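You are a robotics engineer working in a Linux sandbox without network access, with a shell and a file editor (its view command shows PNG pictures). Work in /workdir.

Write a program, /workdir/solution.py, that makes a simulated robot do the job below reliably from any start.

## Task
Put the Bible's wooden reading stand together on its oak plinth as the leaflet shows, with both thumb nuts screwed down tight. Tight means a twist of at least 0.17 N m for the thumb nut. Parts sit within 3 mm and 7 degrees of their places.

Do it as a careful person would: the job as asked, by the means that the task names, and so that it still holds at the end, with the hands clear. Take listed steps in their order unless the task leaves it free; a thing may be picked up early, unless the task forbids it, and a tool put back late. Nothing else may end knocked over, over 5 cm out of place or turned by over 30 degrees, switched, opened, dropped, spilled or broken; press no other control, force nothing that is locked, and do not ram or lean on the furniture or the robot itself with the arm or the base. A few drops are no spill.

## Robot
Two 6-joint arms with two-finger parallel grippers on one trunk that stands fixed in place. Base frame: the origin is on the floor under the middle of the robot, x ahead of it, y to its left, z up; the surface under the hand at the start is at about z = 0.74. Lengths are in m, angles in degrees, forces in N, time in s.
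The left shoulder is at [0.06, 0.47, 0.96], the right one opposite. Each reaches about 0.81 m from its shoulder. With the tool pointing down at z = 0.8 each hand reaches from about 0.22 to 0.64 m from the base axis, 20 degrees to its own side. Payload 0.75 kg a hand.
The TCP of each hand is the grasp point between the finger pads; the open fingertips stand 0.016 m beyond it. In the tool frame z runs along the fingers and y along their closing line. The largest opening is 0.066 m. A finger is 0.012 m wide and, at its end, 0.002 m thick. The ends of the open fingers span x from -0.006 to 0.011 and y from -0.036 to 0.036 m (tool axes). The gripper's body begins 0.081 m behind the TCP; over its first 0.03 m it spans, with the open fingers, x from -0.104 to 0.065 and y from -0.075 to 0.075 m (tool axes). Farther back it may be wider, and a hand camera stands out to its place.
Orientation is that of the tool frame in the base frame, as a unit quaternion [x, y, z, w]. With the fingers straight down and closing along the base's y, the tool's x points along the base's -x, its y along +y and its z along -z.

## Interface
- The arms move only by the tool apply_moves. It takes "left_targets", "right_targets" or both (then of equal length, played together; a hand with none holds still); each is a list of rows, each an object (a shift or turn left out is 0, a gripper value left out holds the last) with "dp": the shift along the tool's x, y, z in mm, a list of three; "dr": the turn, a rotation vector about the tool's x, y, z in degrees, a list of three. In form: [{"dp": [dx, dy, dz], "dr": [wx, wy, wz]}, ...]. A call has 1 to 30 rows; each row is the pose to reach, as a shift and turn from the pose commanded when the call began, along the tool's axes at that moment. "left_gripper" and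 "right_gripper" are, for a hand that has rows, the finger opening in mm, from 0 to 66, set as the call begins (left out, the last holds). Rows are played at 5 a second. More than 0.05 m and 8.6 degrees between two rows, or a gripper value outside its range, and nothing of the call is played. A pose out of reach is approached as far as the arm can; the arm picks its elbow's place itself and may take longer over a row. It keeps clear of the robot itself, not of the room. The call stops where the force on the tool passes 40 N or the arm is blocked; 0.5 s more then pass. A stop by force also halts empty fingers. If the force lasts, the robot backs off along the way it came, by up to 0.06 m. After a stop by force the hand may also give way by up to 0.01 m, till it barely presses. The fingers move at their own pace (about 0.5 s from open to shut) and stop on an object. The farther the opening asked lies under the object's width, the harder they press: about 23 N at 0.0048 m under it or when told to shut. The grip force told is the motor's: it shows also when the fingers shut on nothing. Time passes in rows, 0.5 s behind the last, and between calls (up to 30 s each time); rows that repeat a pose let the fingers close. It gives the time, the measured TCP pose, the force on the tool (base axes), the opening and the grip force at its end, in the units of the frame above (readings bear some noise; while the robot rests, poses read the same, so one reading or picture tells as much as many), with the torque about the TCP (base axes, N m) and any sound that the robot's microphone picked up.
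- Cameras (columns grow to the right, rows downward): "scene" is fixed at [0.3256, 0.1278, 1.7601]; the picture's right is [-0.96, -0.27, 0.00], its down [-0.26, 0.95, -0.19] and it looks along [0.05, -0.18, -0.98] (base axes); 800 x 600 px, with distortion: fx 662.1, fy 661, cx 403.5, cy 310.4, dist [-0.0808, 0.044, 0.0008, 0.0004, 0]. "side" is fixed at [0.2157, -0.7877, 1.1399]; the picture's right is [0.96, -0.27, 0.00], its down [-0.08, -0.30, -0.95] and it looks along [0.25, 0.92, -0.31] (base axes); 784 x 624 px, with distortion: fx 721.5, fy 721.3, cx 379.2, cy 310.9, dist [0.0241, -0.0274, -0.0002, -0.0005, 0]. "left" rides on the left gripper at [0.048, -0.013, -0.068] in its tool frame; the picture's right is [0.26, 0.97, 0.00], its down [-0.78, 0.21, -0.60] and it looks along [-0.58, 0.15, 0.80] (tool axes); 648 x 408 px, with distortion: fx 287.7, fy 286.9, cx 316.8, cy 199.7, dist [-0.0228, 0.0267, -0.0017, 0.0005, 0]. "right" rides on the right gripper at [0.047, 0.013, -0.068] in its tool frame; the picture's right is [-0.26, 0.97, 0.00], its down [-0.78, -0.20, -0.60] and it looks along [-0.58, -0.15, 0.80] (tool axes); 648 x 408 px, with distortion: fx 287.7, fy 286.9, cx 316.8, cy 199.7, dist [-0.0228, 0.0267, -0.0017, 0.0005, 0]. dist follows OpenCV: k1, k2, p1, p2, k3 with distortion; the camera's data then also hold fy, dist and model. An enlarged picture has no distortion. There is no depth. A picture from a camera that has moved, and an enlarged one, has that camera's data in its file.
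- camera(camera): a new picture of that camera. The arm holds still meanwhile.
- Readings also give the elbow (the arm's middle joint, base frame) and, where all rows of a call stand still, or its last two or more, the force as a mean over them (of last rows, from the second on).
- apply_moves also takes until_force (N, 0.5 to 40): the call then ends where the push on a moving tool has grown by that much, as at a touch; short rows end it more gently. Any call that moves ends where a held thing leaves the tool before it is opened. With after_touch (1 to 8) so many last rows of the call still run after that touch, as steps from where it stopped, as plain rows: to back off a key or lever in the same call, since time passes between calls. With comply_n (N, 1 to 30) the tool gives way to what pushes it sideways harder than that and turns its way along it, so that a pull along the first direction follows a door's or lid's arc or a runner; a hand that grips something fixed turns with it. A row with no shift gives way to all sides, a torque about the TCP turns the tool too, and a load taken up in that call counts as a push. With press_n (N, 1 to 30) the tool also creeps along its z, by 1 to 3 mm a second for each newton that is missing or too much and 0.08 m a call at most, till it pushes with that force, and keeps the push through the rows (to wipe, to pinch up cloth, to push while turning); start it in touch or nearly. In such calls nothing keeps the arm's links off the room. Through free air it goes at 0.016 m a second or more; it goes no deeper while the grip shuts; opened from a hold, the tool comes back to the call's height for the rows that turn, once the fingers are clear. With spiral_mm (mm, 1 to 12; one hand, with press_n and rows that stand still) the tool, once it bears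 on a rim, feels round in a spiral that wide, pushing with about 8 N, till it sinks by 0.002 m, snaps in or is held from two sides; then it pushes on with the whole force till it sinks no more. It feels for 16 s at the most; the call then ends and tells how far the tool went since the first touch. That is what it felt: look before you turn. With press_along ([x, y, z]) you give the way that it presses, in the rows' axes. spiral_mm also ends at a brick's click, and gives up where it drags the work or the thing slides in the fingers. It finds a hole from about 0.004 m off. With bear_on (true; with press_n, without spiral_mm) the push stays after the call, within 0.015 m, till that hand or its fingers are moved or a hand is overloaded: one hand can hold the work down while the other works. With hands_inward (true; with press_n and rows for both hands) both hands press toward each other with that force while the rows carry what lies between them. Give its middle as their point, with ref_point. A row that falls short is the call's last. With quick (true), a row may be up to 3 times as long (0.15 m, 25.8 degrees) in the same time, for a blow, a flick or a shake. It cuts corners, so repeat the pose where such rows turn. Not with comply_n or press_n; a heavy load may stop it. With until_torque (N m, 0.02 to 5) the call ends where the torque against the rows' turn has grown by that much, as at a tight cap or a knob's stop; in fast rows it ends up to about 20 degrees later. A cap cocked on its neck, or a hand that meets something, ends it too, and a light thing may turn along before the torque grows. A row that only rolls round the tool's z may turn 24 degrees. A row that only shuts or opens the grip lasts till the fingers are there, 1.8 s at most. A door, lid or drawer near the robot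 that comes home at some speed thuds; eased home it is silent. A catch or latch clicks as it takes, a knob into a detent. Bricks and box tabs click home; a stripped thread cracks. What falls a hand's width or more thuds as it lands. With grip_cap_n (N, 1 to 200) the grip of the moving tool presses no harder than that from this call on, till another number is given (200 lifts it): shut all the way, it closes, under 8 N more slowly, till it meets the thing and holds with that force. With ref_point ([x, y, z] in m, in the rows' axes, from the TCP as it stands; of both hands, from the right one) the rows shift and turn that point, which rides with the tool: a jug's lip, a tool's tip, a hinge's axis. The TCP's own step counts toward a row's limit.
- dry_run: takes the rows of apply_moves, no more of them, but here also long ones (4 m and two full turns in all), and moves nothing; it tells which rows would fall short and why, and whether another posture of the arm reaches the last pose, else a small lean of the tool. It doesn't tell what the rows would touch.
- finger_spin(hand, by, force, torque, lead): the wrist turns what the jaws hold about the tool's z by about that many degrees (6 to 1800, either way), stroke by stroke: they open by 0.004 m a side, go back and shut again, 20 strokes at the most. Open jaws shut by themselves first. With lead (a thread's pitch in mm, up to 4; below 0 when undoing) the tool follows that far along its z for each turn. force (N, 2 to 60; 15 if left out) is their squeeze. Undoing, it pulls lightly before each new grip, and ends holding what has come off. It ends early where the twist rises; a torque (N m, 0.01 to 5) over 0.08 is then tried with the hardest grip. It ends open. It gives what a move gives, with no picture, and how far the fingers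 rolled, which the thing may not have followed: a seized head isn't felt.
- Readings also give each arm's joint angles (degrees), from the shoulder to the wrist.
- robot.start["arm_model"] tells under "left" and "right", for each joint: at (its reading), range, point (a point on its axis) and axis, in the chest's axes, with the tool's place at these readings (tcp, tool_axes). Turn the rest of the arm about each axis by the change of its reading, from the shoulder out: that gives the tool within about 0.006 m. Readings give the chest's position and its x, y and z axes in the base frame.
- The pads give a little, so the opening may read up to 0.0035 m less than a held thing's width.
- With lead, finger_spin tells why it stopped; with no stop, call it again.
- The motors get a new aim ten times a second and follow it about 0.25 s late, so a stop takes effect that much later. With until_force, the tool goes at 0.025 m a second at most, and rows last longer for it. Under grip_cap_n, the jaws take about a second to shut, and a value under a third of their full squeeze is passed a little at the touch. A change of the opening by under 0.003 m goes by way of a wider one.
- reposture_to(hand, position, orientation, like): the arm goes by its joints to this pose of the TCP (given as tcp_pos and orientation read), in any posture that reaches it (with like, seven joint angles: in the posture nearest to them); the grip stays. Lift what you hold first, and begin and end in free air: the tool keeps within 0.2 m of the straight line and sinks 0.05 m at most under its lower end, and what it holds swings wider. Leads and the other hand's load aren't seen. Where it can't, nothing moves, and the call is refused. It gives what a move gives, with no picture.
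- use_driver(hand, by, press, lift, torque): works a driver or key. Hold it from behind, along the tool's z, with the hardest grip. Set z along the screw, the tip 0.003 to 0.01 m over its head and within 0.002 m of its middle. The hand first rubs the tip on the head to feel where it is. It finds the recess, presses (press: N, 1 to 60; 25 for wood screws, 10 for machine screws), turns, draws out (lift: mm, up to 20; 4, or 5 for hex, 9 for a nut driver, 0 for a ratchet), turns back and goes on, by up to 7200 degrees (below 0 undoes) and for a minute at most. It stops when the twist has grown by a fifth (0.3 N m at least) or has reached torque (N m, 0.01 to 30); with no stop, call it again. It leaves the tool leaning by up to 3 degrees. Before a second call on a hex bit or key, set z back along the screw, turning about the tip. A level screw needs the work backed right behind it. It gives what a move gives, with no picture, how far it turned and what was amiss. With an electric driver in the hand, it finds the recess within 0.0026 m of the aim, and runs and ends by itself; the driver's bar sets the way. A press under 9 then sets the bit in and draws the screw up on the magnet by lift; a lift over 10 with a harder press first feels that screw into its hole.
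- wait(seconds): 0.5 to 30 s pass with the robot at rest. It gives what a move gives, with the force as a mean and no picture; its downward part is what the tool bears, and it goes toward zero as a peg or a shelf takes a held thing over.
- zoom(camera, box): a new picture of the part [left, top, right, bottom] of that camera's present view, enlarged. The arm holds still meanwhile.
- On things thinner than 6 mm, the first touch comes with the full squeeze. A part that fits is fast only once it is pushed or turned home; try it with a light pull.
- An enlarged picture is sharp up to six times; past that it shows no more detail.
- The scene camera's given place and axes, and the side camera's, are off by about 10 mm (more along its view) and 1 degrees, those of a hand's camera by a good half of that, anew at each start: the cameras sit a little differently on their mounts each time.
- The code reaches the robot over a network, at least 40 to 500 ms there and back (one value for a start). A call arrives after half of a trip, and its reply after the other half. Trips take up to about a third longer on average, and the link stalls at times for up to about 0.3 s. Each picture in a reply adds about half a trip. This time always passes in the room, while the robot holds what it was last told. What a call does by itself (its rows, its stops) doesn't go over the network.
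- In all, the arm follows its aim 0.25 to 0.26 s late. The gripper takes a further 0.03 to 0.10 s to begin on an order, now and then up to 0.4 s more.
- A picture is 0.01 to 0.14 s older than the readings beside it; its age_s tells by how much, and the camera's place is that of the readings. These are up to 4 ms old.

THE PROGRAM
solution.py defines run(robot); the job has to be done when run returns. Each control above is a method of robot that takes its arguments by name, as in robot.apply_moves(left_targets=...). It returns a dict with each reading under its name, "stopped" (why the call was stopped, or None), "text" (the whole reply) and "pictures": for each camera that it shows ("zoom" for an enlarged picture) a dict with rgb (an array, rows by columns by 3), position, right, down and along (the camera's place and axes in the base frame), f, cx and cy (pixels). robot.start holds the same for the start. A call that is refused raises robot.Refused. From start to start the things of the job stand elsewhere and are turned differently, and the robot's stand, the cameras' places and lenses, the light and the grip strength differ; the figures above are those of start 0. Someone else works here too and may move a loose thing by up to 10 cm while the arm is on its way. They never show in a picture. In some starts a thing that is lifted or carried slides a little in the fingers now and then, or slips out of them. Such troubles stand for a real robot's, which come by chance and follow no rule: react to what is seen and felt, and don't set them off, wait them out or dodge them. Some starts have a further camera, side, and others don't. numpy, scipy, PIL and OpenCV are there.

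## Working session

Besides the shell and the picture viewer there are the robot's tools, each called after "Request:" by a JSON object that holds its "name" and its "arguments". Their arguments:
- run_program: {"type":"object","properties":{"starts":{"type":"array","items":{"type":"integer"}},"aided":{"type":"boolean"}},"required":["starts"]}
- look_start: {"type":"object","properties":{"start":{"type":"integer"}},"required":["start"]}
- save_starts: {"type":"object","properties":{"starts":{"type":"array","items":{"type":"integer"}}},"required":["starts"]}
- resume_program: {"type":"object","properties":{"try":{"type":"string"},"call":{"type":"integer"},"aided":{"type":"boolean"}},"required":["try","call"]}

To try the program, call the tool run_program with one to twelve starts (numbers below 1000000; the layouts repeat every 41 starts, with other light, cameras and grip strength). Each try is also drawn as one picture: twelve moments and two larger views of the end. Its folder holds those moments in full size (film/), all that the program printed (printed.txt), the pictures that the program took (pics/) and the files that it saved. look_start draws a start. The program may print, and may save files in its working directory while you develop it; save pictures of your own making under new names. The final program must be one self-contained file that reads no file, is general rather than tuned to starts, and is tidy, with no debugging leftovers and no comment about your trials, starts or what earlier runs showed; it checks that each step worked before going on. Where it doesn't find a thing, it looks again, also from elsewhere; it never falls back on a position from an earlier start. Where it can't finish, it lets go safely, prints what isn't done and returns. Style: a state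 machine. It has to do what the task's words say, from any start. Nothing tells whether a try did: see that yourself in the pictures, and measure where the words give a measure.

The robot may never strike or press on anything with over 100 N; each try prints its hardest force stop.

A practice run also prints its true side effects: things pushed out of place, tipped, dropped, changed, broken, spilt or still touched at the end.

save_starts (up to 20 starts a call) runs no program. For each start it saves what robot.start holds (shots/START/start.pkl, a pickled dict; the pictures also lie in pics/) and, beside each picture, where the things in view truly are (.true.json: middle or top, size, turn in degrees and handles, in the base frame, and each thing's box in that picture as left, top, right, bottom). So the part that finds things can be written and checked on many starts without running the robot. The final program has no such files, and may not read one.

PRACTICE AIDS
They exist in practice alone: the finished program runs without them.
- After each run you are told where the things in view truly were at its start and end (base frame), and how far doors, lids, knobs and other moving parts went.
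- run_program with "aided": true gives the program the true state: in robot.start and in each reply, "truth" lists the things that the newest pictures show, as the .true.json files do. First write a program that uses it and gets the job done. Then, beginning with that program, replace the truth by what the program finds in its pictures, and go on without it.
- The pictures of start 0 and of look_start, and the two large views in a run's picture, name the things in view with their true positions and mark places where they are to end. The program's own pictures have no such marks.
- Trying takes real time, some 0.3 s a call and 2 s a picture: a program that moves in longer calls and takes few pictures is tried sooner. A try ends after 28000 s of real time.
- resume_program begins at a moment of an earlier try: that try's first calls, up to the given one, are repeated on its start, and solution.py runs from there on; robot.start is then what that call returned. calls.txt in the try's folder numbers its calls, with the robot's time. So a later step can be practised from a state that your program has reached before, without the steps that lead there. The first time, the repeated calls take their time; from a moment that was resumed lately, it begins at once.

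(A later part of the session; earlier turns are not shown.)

```bash
cd /workdir; cat src/a_geom.py src/b_shape.py src/c_parts.py
```

```text
import copy
import functools
import itertools
from collections import namedtuple

import cv2
import numpy as np
from scipy.spatial import ConvexHull
from scipy.spatial.transform import Rotation

MM = 0.001
DEG = np.pi / 180
EX, EY, EZ = np.eye(3)
TABLE = 0.74


# ---------------------------------------------------------------- geometry

def frame(rotation=None, place=(0, 0, 0)):
    pose = np.eye(4)
    if rotation is not None:
        pose[:3, :3] = rotation
    pose[:3, 3] = place
    return pose


def shift(x=0.0, y=0.0, z=0.0):
    return frame(None, (x, y, z))


def turn(vector):
    return Rotation.from_rotvec(vector).as_matrix()


def turn_vector(rotation):
    return Rotation.from_matrix(rotation).as_rotvec()


def spin(axis, angle, about=(0, 0, 0)):
    """The motion that turns by an angle round an axis through a point."""
    rotation = turn(np.asarray(axis, float) * angle)
    return frame(rotation, about - rotation @ about)


def inverse(pose):
    return frame(pose[:3, :3].T, -pose[:3, :3].T @ pose[:3, 3])


def rigid(pose):
    """A pose freed of rounding errors."""
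    return frame(turn(turn_vector(pose[:3, :3])), pose[:3, 3])


def carry(pose, points):
    return np.asarray(points, float) @ pose[:3, :3].T + pose[:3, 3]


def unit(vectors):
    vectors = np.asarray(vectors, float)
    return vectors / (np.linalg.norm(vectors, axis=-1, keepdims=True) + 1e-12)


def length(vector):
    return float(np.linalg.norm(vector))


def wrap(angle, period=2 * np.pi):
    return (angle + period / 2) % period - period / 2


def heading(vector):
    return float(np.arctan2(vector[1], vector[0]))


def flat_pose(x, y, z, yaw):
    return frame(turn(EZ * yaw), (x, y, z))


def between(a, b, share):
    rotation = a[:3, :3] @ turn(share * turn_vector(a[:3, :3].T @ b[:3, :3]))
    return frame(rotation, a[:3, 3] + share * (b[:3, 3] - a[:3, 3]))


def apart(a, b):
    """Distance and angle between two poses."""
    return length(a[:3, 3] - b[:3, 3]), length(turn_vector(a[:3, :3].T @ b[:3, :3]))


def difference(a, b):
    """The shift and the turn, along the base's axes, that lead from pose b to pose a."""
    return np.r_[a[:3, 3] - b[:3, 3], turn_vector(a[:3, :3] @ b[:3, :3].T)]


def raised(pose, height):
    return shift(z=height) @ pose


def backed(pose, distance):
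    """A tool pose drawn back along the fingers."""
    return pose @ shift(z=-distance)


def across(axis):
    """Two unit vectors at right angles to an axis and to each other."""
    first = unit(np.cross(axis, EX if abs(axis[0]) < 0.8 else EY))
    return first, np.cross(axis, first)


# ------------------------------------------------------------------ shapes

MAT, OAK, WALNUT, BRASS, WHITE, BLACK = range(6)
# Each material as (log red/green, log green/blue, log brightness).
COLOURS = np.array([(-0.14, 0.03, 0.0), (0.28, 0.45, 0.0), (0.33, 0.2, -0.55),
                    (0.2, 0.95, 0.0), (0.0, 0.0, 0.35), (-0.02, -0.03, -0.95)])


class Shape:
    """A thing as convex solids, which hide what is behind, and as edges. Built in mm."""

    def __init__(self, material):
        self.material = material
        self.solids, self.cones = [], []
        self.points, self.tangents, self.pits = (np.zeros((0, 3)) for _ in range(3))

    def solid(self, corners, material=None):
        corners = np.asarray(corners, float) * MM
        planes = np.unique(ConvexHull(corners).equations.round(7), axis=0)
        middle = corners.mean(0)
        radius = np.linalg.norm(corners - middle, axis=1).max()
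        self.solids.append((planes, middle, radius, material or self.material, corners))

    def edge(self, points, tangents, pits):
        self.points = np.vstack([self.points, points * MM])
        self.tangents = np.vstack([self.tangents, np.broadcast_to(tangents, points.shape)])
        self.pits = np.vstack([self.pits, np.broadcast_to(pits, points.shape)])

    def line(self, a, b, pit=(0, 0, 0), spacing=2.5):
        """A straight edge; pit points to its darker side where it is the rim of a hollow."""
        a, b = np.array(a, float), np.array(b, float)
        count = max(1, round(length(b - a) / spacing))
        self.edge(a + np.outer((np.arange(count) + 0.5) / count, b - a), unit(b - a), pit)

    def ring(self, centre, axis, radius, pit=False):
        u, v = across(axis)
        angles = np.linspace(0, 2 * np.pi, max(16, round(radius * 3)), endpoint=False)
        out = np.outer(np.cos(angles), u) + np.outer(np.sin(angles), v)
        self.edge(centre + radius * out, np.cross(axis, out), -out * pit)

    def box(self, low, high):
        (x0, y0, z0), (x1, y1, z1) = low, high
        outline = [(x0, y0), (x1, y0), (x1, y1), (x0, y1)]
        self.solid([(x, y, z) for x, y in outline for z in (z0, z1)])
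        for a, b in zip(outline, outline[1:] + outline[:1]):
            self.line((*a, z0), (*b, z0))
            self.line((*a, z1), (*b, z1))
            self.line((*a, z0), (*a, z1))

    def plate(self, outline, half):
        """The edges of a (y, z) outline drawn out along x."""
        for a, b in zip(outline, outline[1:] + outline[:1]):
            self.line((-half, *a), (-half, *b))
            self.line((half, *a), (half, *b))
            self.line((-half, *a), (half, *a))

    def slot(self, x, y, z, half_x, half_y):
        outline = [(-half_x, -half_y), (half_x, -half_y), (half_x, half_y), (-half_x, half_y)]
        for a, b in zip(outline, outline[1:] + outline[:1]):
            inward = -unit((a[0] + b[0], a[1] + b[1], 0))
            self.line((x + a[0], y + a[1], z), (x + b[0], y + b[1], z), inward)

    def turned(self, foot, axis, profile, material=None, rings=()):
        """A round body from (place along the axis, radius) pairs."""
        u, v = across(axis)
        angles = np.arange(16) * np.pi / 8
        out = np.outer(np.cos(angles), u) + np.outer(np.sin(angles), v)
        for (s0, r0), (s1, r1) in zip(profile, profile[1:]):
            a, b = foot + axis * s0, foot + axis * s1
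            if s1 > s0:
                self.solid(np.vstack([a + r0 * out, b + r1 * out]), material)
                self.cones.append((a * MM, b * MM, r0 * MM, r1 * MM))
        for s, radius in profile:
            if s in rings:
                self.ring(foot + axis * s, axis, radius)

    @functools.cache
    def skin(self, spacing=2 * MM):
        """Points all over the faces of the solids."""
        points = []
        for *_, corners in self.solids:
            for face in corners[ConvexHull(corners).simplices]:
                sides = np.linalg.norm(np.roll(face, 1, axis=0) - np.roll(face, 2, axis=0), axis=1)
                apex, a, b = np.roll(face, -sides.argmin(), axis=0)
                base = np.linspace(a, b, 2 + int(sides.min() / spacing))
                points.append(np.linspace(base, apex, 2 + int(sides.max() / spacing)).reshape(-1, 3))
        points = np.vstack(points)
        kept = np.unique(np.round(points / (0.7 * spacing)), axis=0, return_index=True)[1]
        return np.vstack([points[kept]] + [solid[-1] for solid in self.solids if len(solid[-1]) <= 12])

    def distance(self, points):
        """About how far the nearest of these points lies outside the solids."""
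        return min((points @ planes[:, :3].T + planes[:, 3]).max(1).min() for planes, *_ in self.solids)

    def edges(self, eye):
        """Points, tangents and pit sides of all edges, with the outlines seen from eye."""
        points, tangents = [self.points], [self.tangents]
        for a, b, r0, r1 in self.cones:
            height, axis = length(b - a), unit(b - a)
            level = (eye - a) @ axis
            out = eye - a - level * axis
            cosine = (r0 + (r1 - r0) * level / height) / (length(out) + 1e-9)
            if abs(cosine) > 0.95:
                continue
            count = max(1, round(height / min(3 * MM, max(1.2 * MM, height / 20))))
            shares = (np.arange(count) + 0.5) / count
            for sign in (1, -1):
                way = cosine * unit(out) + sign * np.sqrt(1 - cosine ** 2) * np.cross(axis, unit(out))
                start, end = a + r0 * way, b + r1 * way
                points.append(start + np.outer(shares, end - start))
                tangents.append(np.tile(unit(end - start), (count, 1)))
        points = np.vstack(points)
        pits = np.vstack([self.pits, np.zeros((len(points) - len(self.pits), 3))])
        return points, np.vstack(tangents), pits


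STUDS = [(-102, -58), (102, -58)]
SLOTS = [(-85, 20), (85, 20)]
NOTCHES = [(-29, 42.3), (5, 76.3), (39, 110.3)]
PEG_HOLES = [-42, 42]
ORIGIN = np.zeros(3)


def plinth_shape():
    shape = Shape(OAK)
    shape.box((-120, -80, 0), (120, 80, 18))
    for x, y in SLOTS:
        shape.slot(x, y, 18, 7.0, 40.8)
    for x, y in STUDS:
        shape.turned(np.array([x, y, 0]), EZ, [(18, 2.8), (42, 2.8), (44, 1.8)], BRASS, rings=(44,))
    return shape


def ledge_shape():
    shape = Shape(WALNUT)
    shape.box((-120, -19, 0), (120, 19, 14))
    for x, _ in STUDS:
        shape.ring(np.array([x, 0, 14]), EZ, 4.5, pit=True)
    for x in PEG_HOLES:
        shape.ring(np.array([x, 0, 14]), EZ, 5.0, pit=True)
    return shape


def nut_shape():
    shape = Shape(BRASS)
    shape.turned(ORIGIN, EZ, [(0, 7.5), (4, 7.5), (4, 12.2), (15, 12.2)], rings=(0, 4, 15))
    for z in (0, 15):
        shape.ring(z * EZ, EZ, 3.0, pit=True)
    return shape


def side_shape():
    shape = Shape(OAK)

    def piece(outline):
        shape.solid([(x, y, z) for x in (-6, 6) for y, z in outline])

    tooth = [(-55, 12), (-55, 33.5)]
    outline = [(40, 12), (40, 0), (-40, 0), (-40, 12)] + tooth
    piece([(y, z) for y in (-40, 40) for z in (0, 13)])
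    for y, z in NOTCHES:
        front, back = [(y - 8, z + 9), (y - 5.7, z + 7)], [(y + 5.7, z + 19.5), (y + 8, z + 25)]
        piece(tooth + front + [(y - 5.7, 12)])
        piece([(y - 7, 12), (y - 7, z), (55, z), (55, 12)])
        outline += front + [(y - 5.7, z), (y + 5.7, z)] + back
        tooth = [(y + 5.7, 12)] + back
    horn = [(52, 140), (55, 140), (55, 12)]
    piece(tooth + horn)
    shape.plate(outline + horn, 6)
    return shape


def rail_shape():
    shape = Shape(WALNUT)
    end = [(77, 8), (79, 5), (91.5, 5), (93.5, 8), (104, 8), (106, 6.5)]
    shape.turned(ORIGIN, EX, [(-s, r) for s, r in end[::-1]] + end, rings=(-106, -93.5, -77, 77, 93.5, 106))
    return shape


def peg_shape():
    shape = Shape(BRASS)
    profile = [(0, 3), (2, 3.9), (12, 3.9), (12, 6.4), (29, 6.4), (34, 4), (45, 4), (49.5, 6.4), (53, 6.4), (58, 3.3)]
    shape.turned(ORIGIN, EZ, profile, rings=(0, 12, 58))
    return shape


def block_shape():
    shape = Shape(WHITE)
    shape.box((-95, -55, 0), (95, 55, 18))
    return shape


def cradle_shape():
    shape = Shape(WHITE)
    shape.box((-60, -72, 0), (60, 72, 4))
    for low, high in ((-60, -48), (48, 60)):
        shape.solid([(x, y, z) for x in (low, high) for y in (-72, 72) for z in (0, 12)])
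        for start, end in ((-72, -57), (-39, -9), (9, 39), (57, 72)):
            shape.box((low, start, 4), (high, end, 21))
    return shape


def finger_shape(opening):
    """Both fingers in the tool frame, at an opening in m."""
    return fingers_apart(round(opening / MM * 2) / 2)


@functools.cache
def fingers_apart(millimetres):
    shape = Shape(BLACK)
    for sign in (1, -1):
        def at(x, y, z):
            return x, sign * (y + millimetres / 2), z
        tip = [at(x, y, 16) for x in (8.5, -1.3) for y in (0, 1.6)]
        root = [at(x, y, -24) for x in (16.5, -15.5) for y in (3.8, 19.1)]
        shape.solid(tip + root)
        shape.solid(root + [at(x, y, z) for x, z in ((20, -35), (-23, -47)) for y in (4, 23)])
        shape.solid([at(x, y, z) for x, z in ((20, -35), (27, -44), (31, -56), (28, -80), (-35, -80), (-23, -47))
                     for y in (5, 25)])
        for a, b in ((tip[0], tip[2]), (tip[0], tip[1]), (tip[1], root[1]), (tip[2], root[2])):
            shape.line(a, b, spacing=1.5 if b in tip else 3)
    return shape


def palm_shape():
    """The gripper's body, camera, housing and wrist in the tool frame."""
    shape = Shape(BLACK)
    for xs, ys, zs in (((-30, 30), (-75, 75), (-110, -78)), ((30, 66), (-26, 26), (-104, -74)),
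                       ((-116, -30), (-26, 26), (-142, -81)), ((-30, 30), (-30, 30), (-230, -110))):
        shape.solid([(x, y, z) for x in xs for y in ys for z in zs])
    return shape


def link_shape():
    shape = Shape(BLACK)
    shape.turned(ORIGIN, EZ, [(-45, 45), (345, 45)])
    return shape


def nominal_mount(side):
    """The hand camera's pose in the tool frame; side is 1 for the left hand, -1 for the right."""
    axes = np.array([(0.2559 * side, 0.9667, 0), (-0.7757, 0.2053 * side, -0.5967), (-0.5769, 0.1529 * side, 0.8025)])
    return rigid(frame(axes.T, (0.0475, -0.0127 * side, -0.0675)))


PLINTH, LEDGE, NUT, SIDE, RAIL, PEG = (
    plinth_shape(), ledge_shape(), nut_shape(), side_shape(), rail_shape(), peg_shape())
BLOCK, CRADLE, PALM, LINK = block_shape(), cradle_shape(), palm_shape(), link_shape()


# ------------------------------------------------------------------ grasps

class Grasp:
    """A pose of the tool in a part's frame, given by where the fingertips' middle goes (mm)."""

    def __init__(self, tips, approach, closing, width, cost, room=9, off_axis=3.5):
        rotation = np.array([np.cross(closing, approach), closing, approach]).T
        self.pose = frame(rotation, (np.asarray(tips, float) - rotation @ (off_axis, 0, 16)) * MM)
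        self.width, self.cost = width * MM, cost
        self.opening = min(width + 2 * room, 66) * MM

    def moved_to(self, pose):
        grasp = copy.copy(self)
        grasp.pose, grasp.cost = pose, 0.0
        return grasp

    def narrowed(self):
        grasp = copy.copy(self)
        grasp.opening = min(self.opening, self.width + 8 * MM)
        return grasp


def leaning(degrees, way):
    """The direction that leans from straight down towards a level one."""
    return np.sin(degrees * DEG) * way - np.cos(degrees * DEG) * EZ


def plinth_grasps():
    return [Grasp((end * 105.7, y, 10), leaning(tilt, EY), sign * EX, 28.7, abs(tilt) / 20 + abs(y) / 40, room=3.5)
            for end in (1, -1) for y in (-2, 20, 42) for tilt in range(-48, 49, 12) for sign in (1, -1)]


def ledge_grasps(places=(0, -20, 20), height=2.8):
    return [Grasp((x, 0, height + abs(tilt) / 12), leaning(tilt, EX), EY, 38, abs(tilt) / 15 + abs(x) / 15, off_axis=0)
            for x in places for tilt in range(-45, 46, 15)]


def nut_grasps():
    upright = [Grasp((0, 0, 4.5), -EZ, EY, 24, 0, off_axis=0)]
    slanted = [Grasp(9.5 * EZ + 4 * leaning(tilt, EX), leaning(tilt, EX), EY, 24, 1 + min(abs(tilt), 180 - abs(tilt)) / 20)
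               for tilt in (-135, -155, 180, 155, 135, -90, 90, -45, -25, 25, 45)]
    return upright + slanted


def side_grasps():
    spots = [(-38, 30), (-15, 32), (-13, 52), (-10, 66), (15, 35), (15, 55), (22, 74), (22, 90), (42, 50), (42, 75), (44, 98)]
    grasps = []
    for sign in (1, -1):
        for y, z in spots:
            for tilt in range(-180, 180, 12):
                way = leaning(tilt, EY)
                cost = np.hypot(y - 10, (z - 60) / 2) / 25 + min(abs(tilt), 60) / 60
                grasps.append(Grasp((0, y, z) + 8 * way, way, sign * EX, 12, cost, room=10))
        for face in (1, -1):
            for tilt in range(-40, 41, 20):
                way = face * np.cos(tilt * DEG) * EX + np.sin(tilt * DEG) * EZ
                tips = (face * (3.5 - abs(tilt) / 14), 32.85, 88 + tilt / 10)
                grasps.append(Grasp(tips, way, sign * EY, 44.3, 4 + abs(tilt) / 20, room=3))
    return [grasp for grasp in grasps if PALM.distance(carry(inverse(grasp.pose), SIDE.skin(6 * MM))) > 7 * MM]


def rail_grasps(places=(0, -30, 30, -65, 65), depths=(9, 5.5)):
    return [Grasp((x, 0, abs(tilt) / 12 - depth), leaning(tilt, EX), EY, 16,
                  (9 - depth) / 7 + abs(tilt) / 20 + abs(x) / 20, room=8)
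            for x in places for tilt in range(-45, 46, 15) for depth in depths]


def peg_grasps():
    body = [Grasp(height * EZ + depth * leaning(tilt, EX), leaning(tilt, EX), EY, 12.8,
                  cost + abs(abs(tilt) - 30) / 40 + (tilt < 0), room=8)
            for tilt in (0, 20, 35, 48, 58, 75, 90, 110, 130, -20, -35, -48, -58, -75, -90, -110, -130)
            for height, depth, cost in ((22.5, 6, 0), (21, 3.5, 1))]
    head = [Grasp(51.5 * EZ + 5 * leaning(tilt, EX), leaning(tilt, EX), EY, 12.8, 2.5 + abs(tilt) / 60 + (tilt < 0) / 2, room=8)
            for tilt in (0, 20, 35, 48, 60, 90, -20, -35, -48, -60, -90)]
    return body + head


def turns(axis, count):
    return [spin(axis, 2 * np.pi * k / count) for k in range(count)]


def lying(axis, degrees, height):
    return shift(z=height * MM) @ spin(axis, degrees * DEG)


class Kind:
    """A kind of thing: its grasps, the turns that leave it alike, and the ways it can rest."""

    def __init__(self, name, shape, grasps=(), alike=(np.eye(4),), rests=(np.eye(4),), entry=0,
                 seen_from_above=False, seats=(), spare_grasps=()):
        self.name, self.shape, self.grasps, self.alike, self.rests = name, shape, grasps, alike, rests
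        self.cramped_grasps = [grasp.narrowed() for grasp in (*grasps, *spare_grasps)]
        self.seats = seats  # the kinds that it holds ready, and where
        self.entry = entry * MM  # how far above its place it first meets its counterpart
        self.seen_from_above = seen_from_above  # whether it shows past the hand that holds it


plinth_kind = Kind("plinth", PLINTH, plinth_grasps())
ledge_kind = Kind("ledge bar", LEDGE, ledge_grasps(), turns(EZ, 2), entry=26, seen_from_above=True,
                  spare_grasps=ledge_grasps((0, -30, 30, -55, 55, -75, 75, -95, 95), 5))
nut_kind = Kind("thumb nut", NUT, nut_grasps(), turns(EZ, 12), entry=4.5,
                rests=[np.eye(4), lying(EX, 180, 15)] + [lying(EX, way, 12) @ shift(z=-0.009) for way in (90, -90)])
side_kind = Kind("notched side", SIDE, side_grasps(), entry=12, seen_from_above=True,
                 rests=[lying(EY, way, 6) @ shift(z=-0.06) for way in (90, -90)] + [np.eye(4)])
rail_kind = Kind("round rail", RAIL, rail_grasps(), [a @ b for a in turns(EX, 24) for b in turns(EZ, 2)],
                 [lying(EX, 0, 8)], entry=20, seen_from_above=True,
                 spare_grasps=rail_grasps((0, -30, 30, -65, 65), [3]) + rail_grasps((-99, 99), (5.5, 3)))
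peg_kind = Kind("page peg", PEG, peg_grasps(), turns(EZ, 24), [lying(EY, 90, 6.4) @ shift(z=-0.029)], entry=12)
block_kind = Kind("parts block", BLOCK, seats=[(side_kind, shift(x * MM, 0, 6 * MM)) for x in (65, 5)]
                  + [(peg_kind, shift(-60 * MM, y * MM, 6 * MM)) for y in (28, -28)])
cradle_kind = Kind("rail cradle", CRADLE, seats=[(rail_kind, shift(0, y * MM, 20 * MM)) for y in (-48, 0, 48)])

HOLDERS = (plinth_kind, block_kind, cradle_kind)
NEEDED = {plinth_kind: 1, ledge_kind: 1, nut_kind: 2, side_kind: 2, rail_kind: 3, peg_kind: 2}
# The leaflet's steps: what goes where on the plinth.
STEPS = ([(ledge_kind, shift(0, STUDS[0][1] * MM, 18 * MM))]
         + [(nut_kind, shift(x * MM, y * MM, 32 * MM)) for x, y in STUDS]
         + [(side_kind, shift(x * MM, y * MM, 6 * MM)) for x, y in SLOTS]
         + [(rail_kind, shift(0, (SLOTS[0][1] + y) * MM, (z + 11) * MM)) for y, z in NOTCHES]
         + [(peg_kind, shift(x * MM, STUDS[0][1] * MM, 20 * MM)) for x in PEG_HOLES])
NUT_TRAVEL = 7.5 * MM
plinth_kind.seats = STEPS + [(kind, raised(seat, NUT_TRAVEL)) for kind, seat in STEPS if kind is nut_kind]
```

```bash
cd /workdir; cat src/d_fit.py src/e_arm.py
```

```text
# ----------------------------------------------- fitting shapes to pictures

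class Slack:
    """What is unknown about a pose: shifts along and turns round three axes at a pivot."""

    def __init__(self, pivot, millimetres, degrees, axes=np.eye(3)):
        self.pivot, self.axes = np.array(pivot, float), axes
        self.scale = np.diag(np.r_[np.ones(3) * millimetres * MM, np.ones(3) * degrees * DEG])
        self.value, self.doubt = np.zeros(6), np.eye(6)

    def motion(self):
        step = self.scale @ self.value
        rotation = turn(self.axes @ step[3:])
        return frame(rotation, self.pivot + self.axes @ step[:3] - rotation @ self.pivot)

    def effect(self, points, gradients):
        """How the measures with these gradients at these points change with each unknown."""
        arms = points - carry(self.motion(), self.pivot)
        return np.hstack([gradients @ self.axes, np.cross(arms, gradients) @ self.axes]) @ self.scale


class Placed:
    """Something with a guessed pose, moved by its slacks from the first to the last."""

    def __init__(self, guess, slacks=()):
        self.guess, self.slacks = guess, list(slacks)

    @property
    def pose(self):
        pose = self.guess
        for slack in self.slacks:
            pose = slack.motion() @ pose
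        return pose


class Body(Placed):
    """A shape in the room. One that is not measured only hides others."""

    def __init__(self, shape, guess, slacks=(), measured=True, margin=0.0):
        super().__init__(guess, slacks)
        self.shape, self.measured, self.margin = shape, measured, margin
        self.support, self.seen = 0.0, 0.0


def camera_pose(picture):
    axes = np.array([picture["right"], picture["down"], picture["along"]], float).T
    return rigid(frame(axes, picture["position"]))


class View(Placed):
    """A picture, with the pose that its camera is thought to have."""

    def __init__(self, picture, guess=None, slacks=(), mat=None):
        super().__init__(camera_pose(picture) if guess is None else guess, slacks)
        self.mat = mat
        self.focal = np.array([picture["f"], picture.get("fy", picture["f"])], float)
        self.centre = np.array([picture["cx"], picture["cy"]], float)
        self.distortion = np.array(picture.get("dist", np.zeros(5)), float)
        self.rgb = cv2.GaussianBlur(np.asarray(picture["rgb"], np.float32), (0, 0), 0.6)
        self.size = np.array(self.rgb.shape[1::-1])

    def pixels(self, local):
        """Pixels of points given in the camera's frame; far off for those out of its field."""
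        depth = np.maximum(local[..., 2], 1e-4)
        x, y = local[..., 0] / depth, local[..., 1] / depth
        k1, k2, p1, p2, k3 = self.distortion
        r2 = np.minimum(x * x + y * y, 2.5)
        radial = 1 + r2 * (k1 + r2 * (k2 + r2 * k3))
        bent = np.stack([x * radial + 2 * p1 * x * y + p2 * (r2 + 2 * x * x),
                         y * radial + 2 * p2 * x * y + p1 * (r2 + 2 * y * y)], -1)
        return np.clip(bent * self.focal + self.centre, -1e4, 1e4)

    def project(self, points):
        return self.pixels(carry(inverse(self.pose), points))

    def inside(self, pixels, border=3):
        return np.all((pixels >= border) & (pixels <= self.size - 1 - border), axis=-1)

    def sample(self, pixels):
        pixels = pixels.astype(np.float32)
        return cv2.remap(self.rgb, pixels[..., 0], pixels[..., 1], cv2.INTER_LINEAR,
                         borderMode=cv2.BORDER_REPLICATE)

    def read(self, image, points, outside):
        """The values of an image of this view at points in the room."""
        pixels = self.project(points)
        u, v = np.moveaxis(np.clip(pixels.round().astype(int), 0, self.size - 1), -1, 0)
        return np.where(self.inside(pixels, 0), image[v, u], outside)

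    def covered(self, bodies, border=0):
        """Where the picture shows these bodies."""
        mask = np.zeros(self.size[::-1], np.uint8)
        for body in bodies:
            placing = inverse(self.pose) @ body.pose
            for *_, corners in body.shape.solids:
                local = carry(placing, corners)
                if local[:, 2].max() > 0.005:
                    cv2.fillConvexPoly(mask, cv2.convexHull(self.pixels(local).round().astype(np.int32)), 1)
        return grown(mask, border) > 0

    def mat_tone(self):
        """The mat's colour: the least red of the large areas on the table."""
        xs, ys = np.meshgrid(np.arange(0.3, 0.7, 0.004), np.arange(-0.6, 0.4, 0.004))
        pixels = self.project(np.stack([xs, ys, np.full_like(xs, TABLE)], -1))
        tone = tones(self.sample(pixels))[self.inside(pixels)]
        tone = tone[tone[:, 2] > np.percentile(tone[:, 2], 75) - 0.6]
        middle = np.median(tone[tone[:, 0] <= np.percentile(tone[:, 0], 20)], axis=0)
        for _ in range(5):
            spread = np.linalg.norm((tone - middle)[:, :2], axis=1)
            middle = np.median(tone[spread <= max(0.04, np.percentile(spread, 5))], axis=0)
        return middle

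    def materials(self):
        """Each pixel's material, by its hue round the grey point beside the mat's colour."""
        tone = tones(self.rgb) - self.mat
        red, yellow = tone[..., 0] - 0.12, tone[..., 1] + 0.045
        hue, strength = np.arctan2(yellow, red) / DEG, np.hypot(red, yellow)
        grey = np.where(tone[..., 2] > -0.4, WHITE, BLACK)
        return np.select([strength < 0.06, (hue > 112) | (hue < -165), strength < np.where(grey == BLACK, 0.13, 0.08),
                          hue > 67, hue > 43, hue > -20], [grey, MAT, grey, BRASS, OAK, WALNUT], grey)

    def shows(self, material):
        """Where the picture may show a material; glare leaves brass almost white."""
        return (self.materials == material) | ((material == BRASS) & (self.rgb[..., :2].min(-1) > 245))

    def colour_match(self, body, others):
        """The share of a body's picture that has its colour."""
        eye = self.pose[:3, 3]
        points = carry(body.pose, body.shape.skin(4 * MM))[::1 + len(body.shape.skin(4 * MM)) // 400]
        points = points[cast(eye, points, others)[0] > 1]
        found = self.read(self.shows(body.shape.material), points, -1)
        return float(np.sum(found == 1) / (np.sum(found >= 0) + 1e-9))


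def grown(image, radius):
    return cv2.dilate(image, cv2.getStructuringElement(cv2.MORPH_ELLIPSE, (2 * radius + 1,) * 2))


def tones(rgb):
    """Colours as (log red/green, log green/blue, log brightness)."""
    logs = np.log(rgb + 8)
    return np.stack([logs[..., 0] - logs[..., 1], logs[..., 1] - logs[..., 2],
                     np.log(rgb.mean(-1) + 8)], -1)


def cast(eye, targets, bodies, shrink=0.0):
    """For rays from eye through targets: the first hit's range (1 at the target), material, normal."""
    reach = np.full(len(targets), np.inf)
    material = np.full(len(targets), MAT)
    normal = np.zeros((len(targets), 3))
    for body in bodies:
        pose = body.pose
        origin = carry(inverse(pose), eye)
        rays = (targets - eye) @ pose[:3, :3]
        ways = unit(rays)
        for planes, middle, radius, stuff, _ in body.shape.solids:
            offset = middle - origin
            near = np.flatnonzero(offset @ offset - (ways @ offset) ** 2 < (radius + body.margin) ** 2)
            if not len(near):
                continue
            slopes = rays[near] @ planes[:, :3].T + 1e-12
            ranges = -(planes[:, :3] @ origin + planes[:, 3] + shrink - body.margin) / slopes
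            entries = np.where(slopes < 0, ranges, -np.inf)
            entry = entries.max(1)
            hit = (entry < np.where(slopes > 0, ranges, np.inf).min(1)) & (entry > 0) & (entry < reach[near])
            reach[near[hit]], material[near[hit]] = entry[hit], stuff
            normal[near[hit]] = planes[entries[hit].argmax(1), :3] @ pose[:3, :3].T
    return reach, material, normal


class Edges:
    """The model edges that a view should show, and the picture's edges near each of them."""

    CHOICES = 4

    def __init__(self, view, bodies, slacks, radius):
        self.view = view
        camera = view.pose
        eye = camera[:3, 3]
        parts = []
        for index, body in enumerate(bodies):
            if body.measured:
                pose = body.pose
                points, tangents, pits = body.shape.edges(carry(inverse(pose), eye))
                parts.append(np.hstack([carry(pose, points), tangents @ pose[:3, :3].T,
                                        pits @ pose[:3, :3].T, np.full((len(points), 1), index)]))
        table = np.vstack(parts + [np.zeros((0, 10))])
        table = table[view.inside(view.project(table[:, :3]))]
        table = table[cast(eye, table[:, :3], bodies, 0.25 * MM)[0] > 1]
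        points, tangents, pits = table[:, :3], table[:, 3:6], table[:, 6:9]
        distance = np.linalg.norm(points - eye, axis=1)
        outward = np.cross(unit(points - eye), tangents)
        squareness = np.linalg.norm(outward, axis=1)
        outward = unit(outward)
        aside = outward * np.maximum(0.7 * MM, 1.5 * distance / view.focal[0])[:, None]
        far_a, stuff_a, normal_a = cast(eye, points - aside, bodies)
        far_b, stuff_b, normal_b = cast(eye, points + aside, bodies)

        contrast = COLOURS[stuff_b] - COLOURS[stuff_a]
        differ = stuff_a != stuff_b
        pit = np.sum(pits * outward, 1)
        is_pit = ~differ & (np.abs(pit) > 0.15) & (stuff_a != MAT)
        gap = np.abs(np.minimum(far_a, 9) - np.minimum(far_b, 9)) * distance
        crease = ~differ & (stuff_a != MAT) & ((np.sum(normal_a * normal_b, 1) < 0.75) | (gap > 15 * MM))
        contrast[is_pit] = np.outer(-np.sign(pit[is_pit]), (0, 0, 0.3))
        weight = np.select([differ, is_pit, crease], [1.0, 0.6, 0.4]) * np.clip(squareness * 1.5, 0, 1)
        own = np.array([body.shape.material for body in bodies])[table[:, 9].astype(int)]
        weight[((stuff_a == BLACK) | (stuff_b == BLACK)) != (own == BLACK)] = 0
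        weight[(own == BLACK) & ~differ] = 0
        weight[np.minimum(far_a, far_b) < 1 - 8 * MM / distance] = 0

        keep = weight > 0.1
        points, tangents, outward = points[keep], tangents[keep], outward[keep]
        self.points, self.weight, self.contrast = points, weight[keep], contrast[keep]
        self.owner, self.shiny = table[keep, 9].astype(int), own[keep] == BRASS
        self.pixels = view.project(points)
        self.along = unit(view.project(points + 1e-4 * tangents) - self.pixels)
        self.normal = self.along[:, ::-1] * (1, -1)
        growth = np.sum((view.project(points + 1e-4 * outward) - self.pixels) * self.normal, 1) / 1e-4
        self.normal *= np.sign(growth)[:, None]
        gradients = outward * np.abs(growth)[:, None]
        self.jacobian = np.zeros((len(points), 6 * len(slacks)))
        for k, slack in enumerate(slacks):
            sign = np.array([(slack in body.slacks) - (slack in view.slacks) for body in bodies])
            self.jacobian[:, 6 * k:6 * k + 6] = slack.effect(points, gradients) * sign[self.owner, None]
        self.offsets, self.strengths = self.search(radius)

    def search(self, radius):
        if not len(self.points):
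            return np.zeros((0, self.CHOICES)), np.zeros((0, self.CHOICES))
        steps = np.arange(-radius - 3, radius + 4)
        line = self.pixels[:, None] + steps[:, None] * self.normal[:, None]
        rgb = sum(self.view.sample(line + t * self.along[:, None]) for t in (-2, -1, 0, 1, 2)) / 5
        tone = tones(rgb)
        glare = self.shiny[:, None] * np.clip((rgb[..., 0] - 235) / 18, 0, 1)
        tone[..., 1] += glare * np.maximum(0.7 - tone[..., 1], 0)
        slope = np.linalg.norm(rgb[:, 2:] - rgb[:, :-2], axis=2)
        before, here, after = slope[:, 1:-3], slope[:, 2:-2], slope[:, 3:-1]
        peak = (here >= before) & (here > after) & self.view.inside(line[:, 3:-3])
        refined = steps[3:-3] + 0.5 * (before - after) / np.minimum(before - 2 * here + after, -1e-6)
        change = (tone[:, 6:] + tone[:, 5:-1] - tone[:, :-6] - tone[:, 1:-5]) / 2
        sharp = tone[:, 4:-2, 2] - tone[:, 2:-4, 2]
        trust = np.where(np.abs(self.contrast[:, 2:]) > 0.7, (1, 1, 0.3), (1, 1, 0.08))
        template = self.contrast * trust
        match = np.einsum("nsc,nc->ns", change, template) / (np.sum(template * self.contrast, 1) + 1e-9)[:, None]
        coloured = np.abs(self.contrast[:, :2]).sum(1) > 0
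        shading = np.where(self.contrast[:, 2:] == 0, np.abs(sharp), sharp * np.sign(self.contrast[:, 2:]))
        strength = np.where(coloured[:, None], np.minimum(match * 1.6, 1) * np.minimum(here / 14, 1),
                            (shading - 0.03) / 0.14)
        strength = np.clip(strength, 0, 1) * peak
        rank = strength * (0.7 + 0.3 * here / (here.max(1, keepdims=True) + 1e-9))
        best = np.argsort(-rank * (1 - 0.3 * np.abs(steps[3:-3]) / radius), axis=1)[:, :self.CHOICES]
        return np.take_along_axis(refined * peak, best, 1), np.take_along_axis(rank, best, 1)


def settle(jacobian, weight, offsets, strengths, values, starts, widths):
    """Pulls each start to the nearest pose at which model and picture edges meet; gives the best."""
    size = len(values)
    steps = starts - values
    for width in widths:
        misses = offsets - (steps @ jacobian.T)[:, :, None]
        votes = strengths * np.exp(-0.5 * np.minimum((misses / width) ** 2, 40))
        total = votes.sum(2)
        miss = (votes * misses).sum(2) / total.clip(1e-9)
        trust = weight * total / (total + 0.2) / (2 * width ** 2)
        information = (jacobian.T * trust[:, None]) @ jacobian + np.eye(size)
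        pull = (trust * miss) @ jacobian - (values + steps)
        steps = steps + np.linalg.solve(information, pull[:, :, None])[:, :, 0]
    misses = offsets - (steps @ jacobian.T)[:, :, None]
    agreement = (strengths * np.exp(-0.5 * np.minimum((misses / max(1.5, widths[-1])) ** 2, 40))).max(2)
    best = np.argmax(agreement @ weight - 0.7 * np.sum((values + steps) ** 2, 1))
    return values + steps[best], agreement[best], information[best]


def fit(sights, radius=30):
    """Moves the slacks of (view, bodies) pairs till the shapes lie on the pictures' edges.

    Each body is left with how much of its edges was in sight (seen) and the share
    of those that the pictures bear out (support).
    """
    bodies = list(dict.fromkeys(body for _, shown in sights for body in shown))
    slacks = list(dict.fromkeys(s for placed in [view for view, _ in sights] + bodies for s in placed.slacks))
    random = np.random.default_rng(1)
    for reach in [r for r in (radius, radius // 2) if r > 8] + [8, 4]:
        found = [Edges(view, shown, slacks, reach) for view, shown in sights]
        jacobian, weight, offsets, strengths = (
            np.concatenate([getattr(edges, name) for edges in found])
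            for name in ("jacobian", "weight", "offsets", "strengths"))
        values = np.concatenate([slack.value for slack in slacks])
        starts = values[None]
        if reach > 8 and len(weight):
            scatter = random.normal(size=(15, len(values)))
            moved = np.sqrt(np.mean((scatter @ jacobian.T) ** 2))
            starts = np.vstack([starts, values + scatter * min(1.2, 0.45 * reach / (moved + 1e-9))])
        widths = np.geomspace(reach / 3.5, max(0.9, reach / 14), 9)
        values, agreement, information = settle(jacobian, weight, offsets, strengths, values, starts, widths)
        doubt = np.linalg.inv(information)
        for k, slack in enumerate(slacks):
            own = slice(6 * k, 6 * k + 6)
            slack.value, slack.doubt = values[own], doubt[own, own]
    owners = np.array([bodies.index(shown[k]) for edges, (_, shown) in zip(found, sights) for k in edges.owner])
    for index, body in enumerate(bodies):
        mine = owners == index
        body.seen = float(weight[mine].sum())
        body.support = float(agreement[mine] @ weight[mine]) / (body.seen + 1e-9)


# -------------------------------------------------------------------- arms

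UPPER_ARM, UPPER_BEND, FOREARM, HAND = 0.3059, 11.31 * DEG, 0.3, 0.2
LOWEST = np.array([-175, -104, 2, -175, -105, -175]) * DEG
HIGHEST = np.array([175, 70, 178, 175, 126, 175]) * DEG
# How far each soft joint hangs from its command, and how far friction holds it back.
SAG = np.array([0, 0.6, -0.3, -0.1, 0.9, 0]) * DEG
PLAY = np.array([0.1, 0.7, 0.25, 0.1, 0.15, 0.1]) * DEG
# How large the errors of the six joint readings and of the arm's place may be.
ERROR_SIZES = np.r_[np.array([1.2, 0.7, 0.7, 3.5, 1.5, 1.5]) * DEG, np.array([13, 13, 7]) * MM]
DOWN = np.diag([-1.0, 1.0, -1.0])
WIDE = 0.066


def about_y(angle):
    c, s = np.cos(angle), np.sin(angle)
    return np.array([[c, 0, s], [0, 1, 0], [-s, 0, c]])


def about_z(angle):
    c, s = np.cos(angle), np.sin(angle)
    return np.array([[c, -s, 0], [s, c, 0], [0, 0, 1]])


class Arm:
    """One arm. Its poses are true ones: the readings less the errors that its camera has shown."""

    def __init__(self, robot, name):
        self.robot, self.name = robot, name
        self.side = 1 if name == "left" else -1
        self.shoulder = np.array([0.06, 0.47 * self.side, 0.96])
        self.mount = nominal_mount(self.side)
        self.errors, self.doubt = np.zeros(9), np.diag(ERROR_SIZES ** 2)
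        self.residue = np.eye(4)
        self.mat, self.grasp = None, None
        self.rest = frame(DOWN, (0.32, 0.58 * self.side, 1.03))
        self.take(robot.start)
        self.forget_command()

    def take(self, reply):
        self.reply = reply
        rotation = Rotation.from_quat(reply[self.name + "_orientation"]).as_matrix()
        self.read = frame(rotation, reply[self.name + "_tcp_pos"])
        self.opening = reply[self.name + "_opening"]
        told = np.delete(reply[self.name + "_joint angles"], 2) * DEG
        self.joints = told + wrap(self.solve(self.read, np.sign(told[4]))[0] - told)

    def forget_command(self):
        self.command, self.trend = self.joints - SAG, np.zeros(6)

    @property
    def pose(self):
        return self.pose_at(self.joints)

    def modelled(self, joints, errors):
        return shift(*errors[6:]) @ self.links(joints + errors[:6])[2]

    def pose_at(self, joints):
        return self.modelled(joints, self.errors) @ self.residue

    def reach(self, pose):
        """The joint readings for a true pose, and how much of the arm's length is to spare."""
        joints, spare = self.solve(shift(*-self.errors[6:]) @ pose @ inverse(self.residue))
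        return joints - self.errors[:6], spare

    def joints_for(self, pose):
        return self.reach(pose)[0]

    def sensitivity(self):
        here = self.modelled(self.joints, self.errors)
        return np.array([difference(self.modelled(self.joints, self.errors + 1e-5 * step), here)
                         for step in np.eye(9)]).T / 1e-5

    def slack(self):
        """What is unknown about the hand's true pose."""
        sensitivity = self.sensitivity()
        slack = Slack(self.pose[:3, 3], 1.2, 0.35)
        slack.scale = np.linalg.cholesky(sensitivity @ self.doubt @ sensitivity.T + slack.scale ** 2)
        return slack

    def learn(self, slack):
        """Takes in where a picture has shown the hand to be."""
        seen = slack.motion() @ self.pose
        expected = slack.scale @ slack.scale.T
        gain = self.doubt @ self.sensitivity().T @ np.linalg.inv(expected)
        self.errors = self.errors + gain @ difference(seen, self.modelled(self.joints, self.errors))
        self.doubt = self.doubt - gain @ (expected - slack.scale @ slack.doubt @ slack.scale.T) @ gain.T
        self.doubt += 0.004 * np.diag(ERROR_SIZES ** 2)
        self.residue = inverse(self.modelled(self.joints, self.errors)) @ seen

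    def links(self, joints):
        """Elbow, wrist and the tool's read pose at these joint angles."""
        waist, shoulder, elbow, roll, pitch, tool = joints
        base = about_z(-self.side * waist)
        elbow_at = self.shoulder + UPPER_ARM * base @ about_y(shoulder + UPPER_BEND)[:, 2]
        rotation = base @ about_y(shoulder + elbow)
        wrist_at = elbow_at + FOREARM * rotation[:, 2]
        rotation = rotation @ about_z(-self.side * roll) @ about_y(pitch) @ about_z(-self.side * tool)
        return elbow_at, wrist_at, frame(rotation, wrist_at + HAND * rotation[:, 2])

    def bodies(self, slacks=(), margin=3 * MM):
        """The arm as bodies that hide things; the fingers come first."""
        elbow, wrist, _ = self.links(self.joints + self.errors[:6])
        bodies = [Body(finger_shape(self.opening), self.pose, slacks, False, margin),
                  Body(PALM, self.pose, slacks, False, 3 * margin)]
        for a, b in ((self.shoulder, elbow), (elbow, wrist)):
            axes = np.array([*across(unit(b - a)), unit(b - a)]).T
            bodies.append(Body(LINK, frame(axes, a + self.errors[6:]), measured=False))
        return bodies

    def solve(self, read, bend=1):
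        """The joint angles for a read pose, and how much of the arm's length is to spare."""
        wrist = read[:3, 3] - HAND * read[:3, 2] - self.shoulder
        cosine = (wrist @ wrist - UPPER_ARM ** 2 - FOREARM ** 2) / (2 * UPPER_ARM * FOREARM)
        elbow = np.arccos(np.clip(cosine, -1, 1))
        upper = np.arctan2(np.hypot(*wrist[:2]), wrist[2]) - np.arctan2(
            FOREARM * np.sin(elbow), UPPER_ARM + FOREARM * np.cos(elbow))
        rest = (about_z(heading(wrist)) @ about_y(upper + elbow)).T @ read[:3, :3]
        joints = np.array([-self.side * heading(wrist), upper - UPPER_BEND, elbow + UPPER_BEND,
                           -self.side * np.arctan2(bend * rest[1, 2], bend * rest[0, 2]),
                           bend * np.arccos(np.clip(rest[2, 2], -1, 1)),
                           -self.side * np.arctan2(bend * rest[2, 1], -bend * rest[2, 0])])
        return joints, UPPER_ARM + FOREARM - length(wrist)

    def rows(self, commands):
        back = inverse(self.links(self.command)[2])
        steps = [back @ self.links(command)[2] for command in commands]
        return [{"dp": (step[:3, 3] / MM).tolist(), "dr": (turn_vector(step[:3, :3]) / DEG).tolist()}
                for step in steps]

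    def play(self, path, learn=0.6, opening=None, **options):
        """Runs through up to 30 sets of joint angles, leading each joint by its friction."""
        commands, last = [], self.joints
        for joints in path:
            self.trend = np.clip(self.trend + (joints - last) / (0.15 * DEG), -1, 1)
            commands.append(joints - SAG + self.trend * PLAY)
            last = joints
        if opening is not None:
            options[self.name + "_gripper"] = float(np.clip(opening / MM, 0, 66))
        reply = self.robot.apply_moves(**{self.name + "_targets": self.rows(commands)}, **options)
        self.take(reply)
        self.command = commands[-1] - learn * np.clip(last - self.joints, -DEG, DEG)
        short = "out of reach" in reply["text"] and apart(self.pose, self.pose_at(last))[0] > 12 * MM
        if reply["stopped"] or short:
            self.forget_command()
        return reply["stopped"] or (short and "kept short of its aim")

    def follow(self, path, pace=1.0, **options):
        """Goes through sets of joint angles in rows of a fitting size; tells why it was stopped."""
        corners = [self.joints, *path]
        fine = np.vstack([np.linspace(a, b, 2 + int(np.abs(b - a).max() / (2 * DEG))) for a, b in zip(corners, path)])
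        poses = [self.links(joints)[2] for joints in fine]
        gone = np.cumsum([0] + [max(d / 0.032, a / (6.5 * DEG), 1e-6) for d, a in map(apart, poses, poses[1:])])
        marks = np.linspace(0, gone[-1], 2 + int(gone[-1] / pace))[1:]
        rows = [np.array([np.interp(mark, gone, angles) for angles in fine.T]) for mark in [*marks, gone[-1]]]
        for k in range(0, len(rows), 30):
            stopped = self.play(rows[k:k + 30], learn=0.4 if k + 30 >= len(rows) else 0, **options)
            if stopped:
                return stopped
        return None

    def straight(self, pose):
        distance, angle = apart(self.pose, pose)
        count = max(1, int(np.ceil(max(distance / 0.015, angle / (5 * DEG)))))
        return [self.joints_for(between(self.pose, pose, (k + 1) / count)) for k in range(count)]

    def move(self, pose, pace=0.5, **options):
        return self.follow(self.straight(pose), pace, **options)

    def grip(self, opening, **options):
        options[self.name + "_gripper"] = float(np.clip(opening / MM, 0, 66))
        self.take(self.robot.apply_moves(**{self.name + "_targets": [{}, {}]}, **options))

    def roll(self, angle, sink=0.0, step=23 * DEG, **options):
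        """Turns the last joint alone to an angle while sinking along the fingers; tells why it was stopped."""
        twist = -self.side * (angle - self.command[5])
        count = max(1, int(np.ceil(abs(twist) / step)))
        rows = [{"dp": [0, 0, sink / MM * k / count], "dr": [0, 0, twist / DEG * k / count]} for k in range(1, count + 1)]
        reply = self.robot.apply_moves(**{self.name + "_targets": rows}, **options)
        self.take(reply)
        if reply["stopped"]:
            self.forget_command()
        else:
            self.command = np.r_[self.solve(self.links(self.command)[2] @ shift(z=sink))[0][:5], angle]
        return reply["stopped"]

    def feel_in(self, newtons, millimetres):
        """Presses straight down and feels round in a spiral till the load sinks in."""
        self.take(self.robot.apply_moves(**{self.name + "_targets": [{}, {}]}, press_n=newtons, spiral_mm=millimetres,
                                         press_along=(-self.pose[2, :3]).tolist()))
        self.forget_command()

    @property
    def twist(self):
        """The torque with which the hand turns something clockwise round its fingers."""
        return -float(self.read[:3, 2] @ self.reply[self.name + "_wrist_torque"])

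    def picture(self):
        """A picture of the hand's camera, whose place also tells where the arm has crept to."""
        picture = self.robot.camera(camera=self.name)["pictures"][self.name]
        self.read = camera_pose(picture) @ inverse(nominal_mount(self.side))
        self.joints = self.joints + wrap(self.solve(self.read, np.sign(self.joints[4]))[0] - self.joints)
        return picture
```

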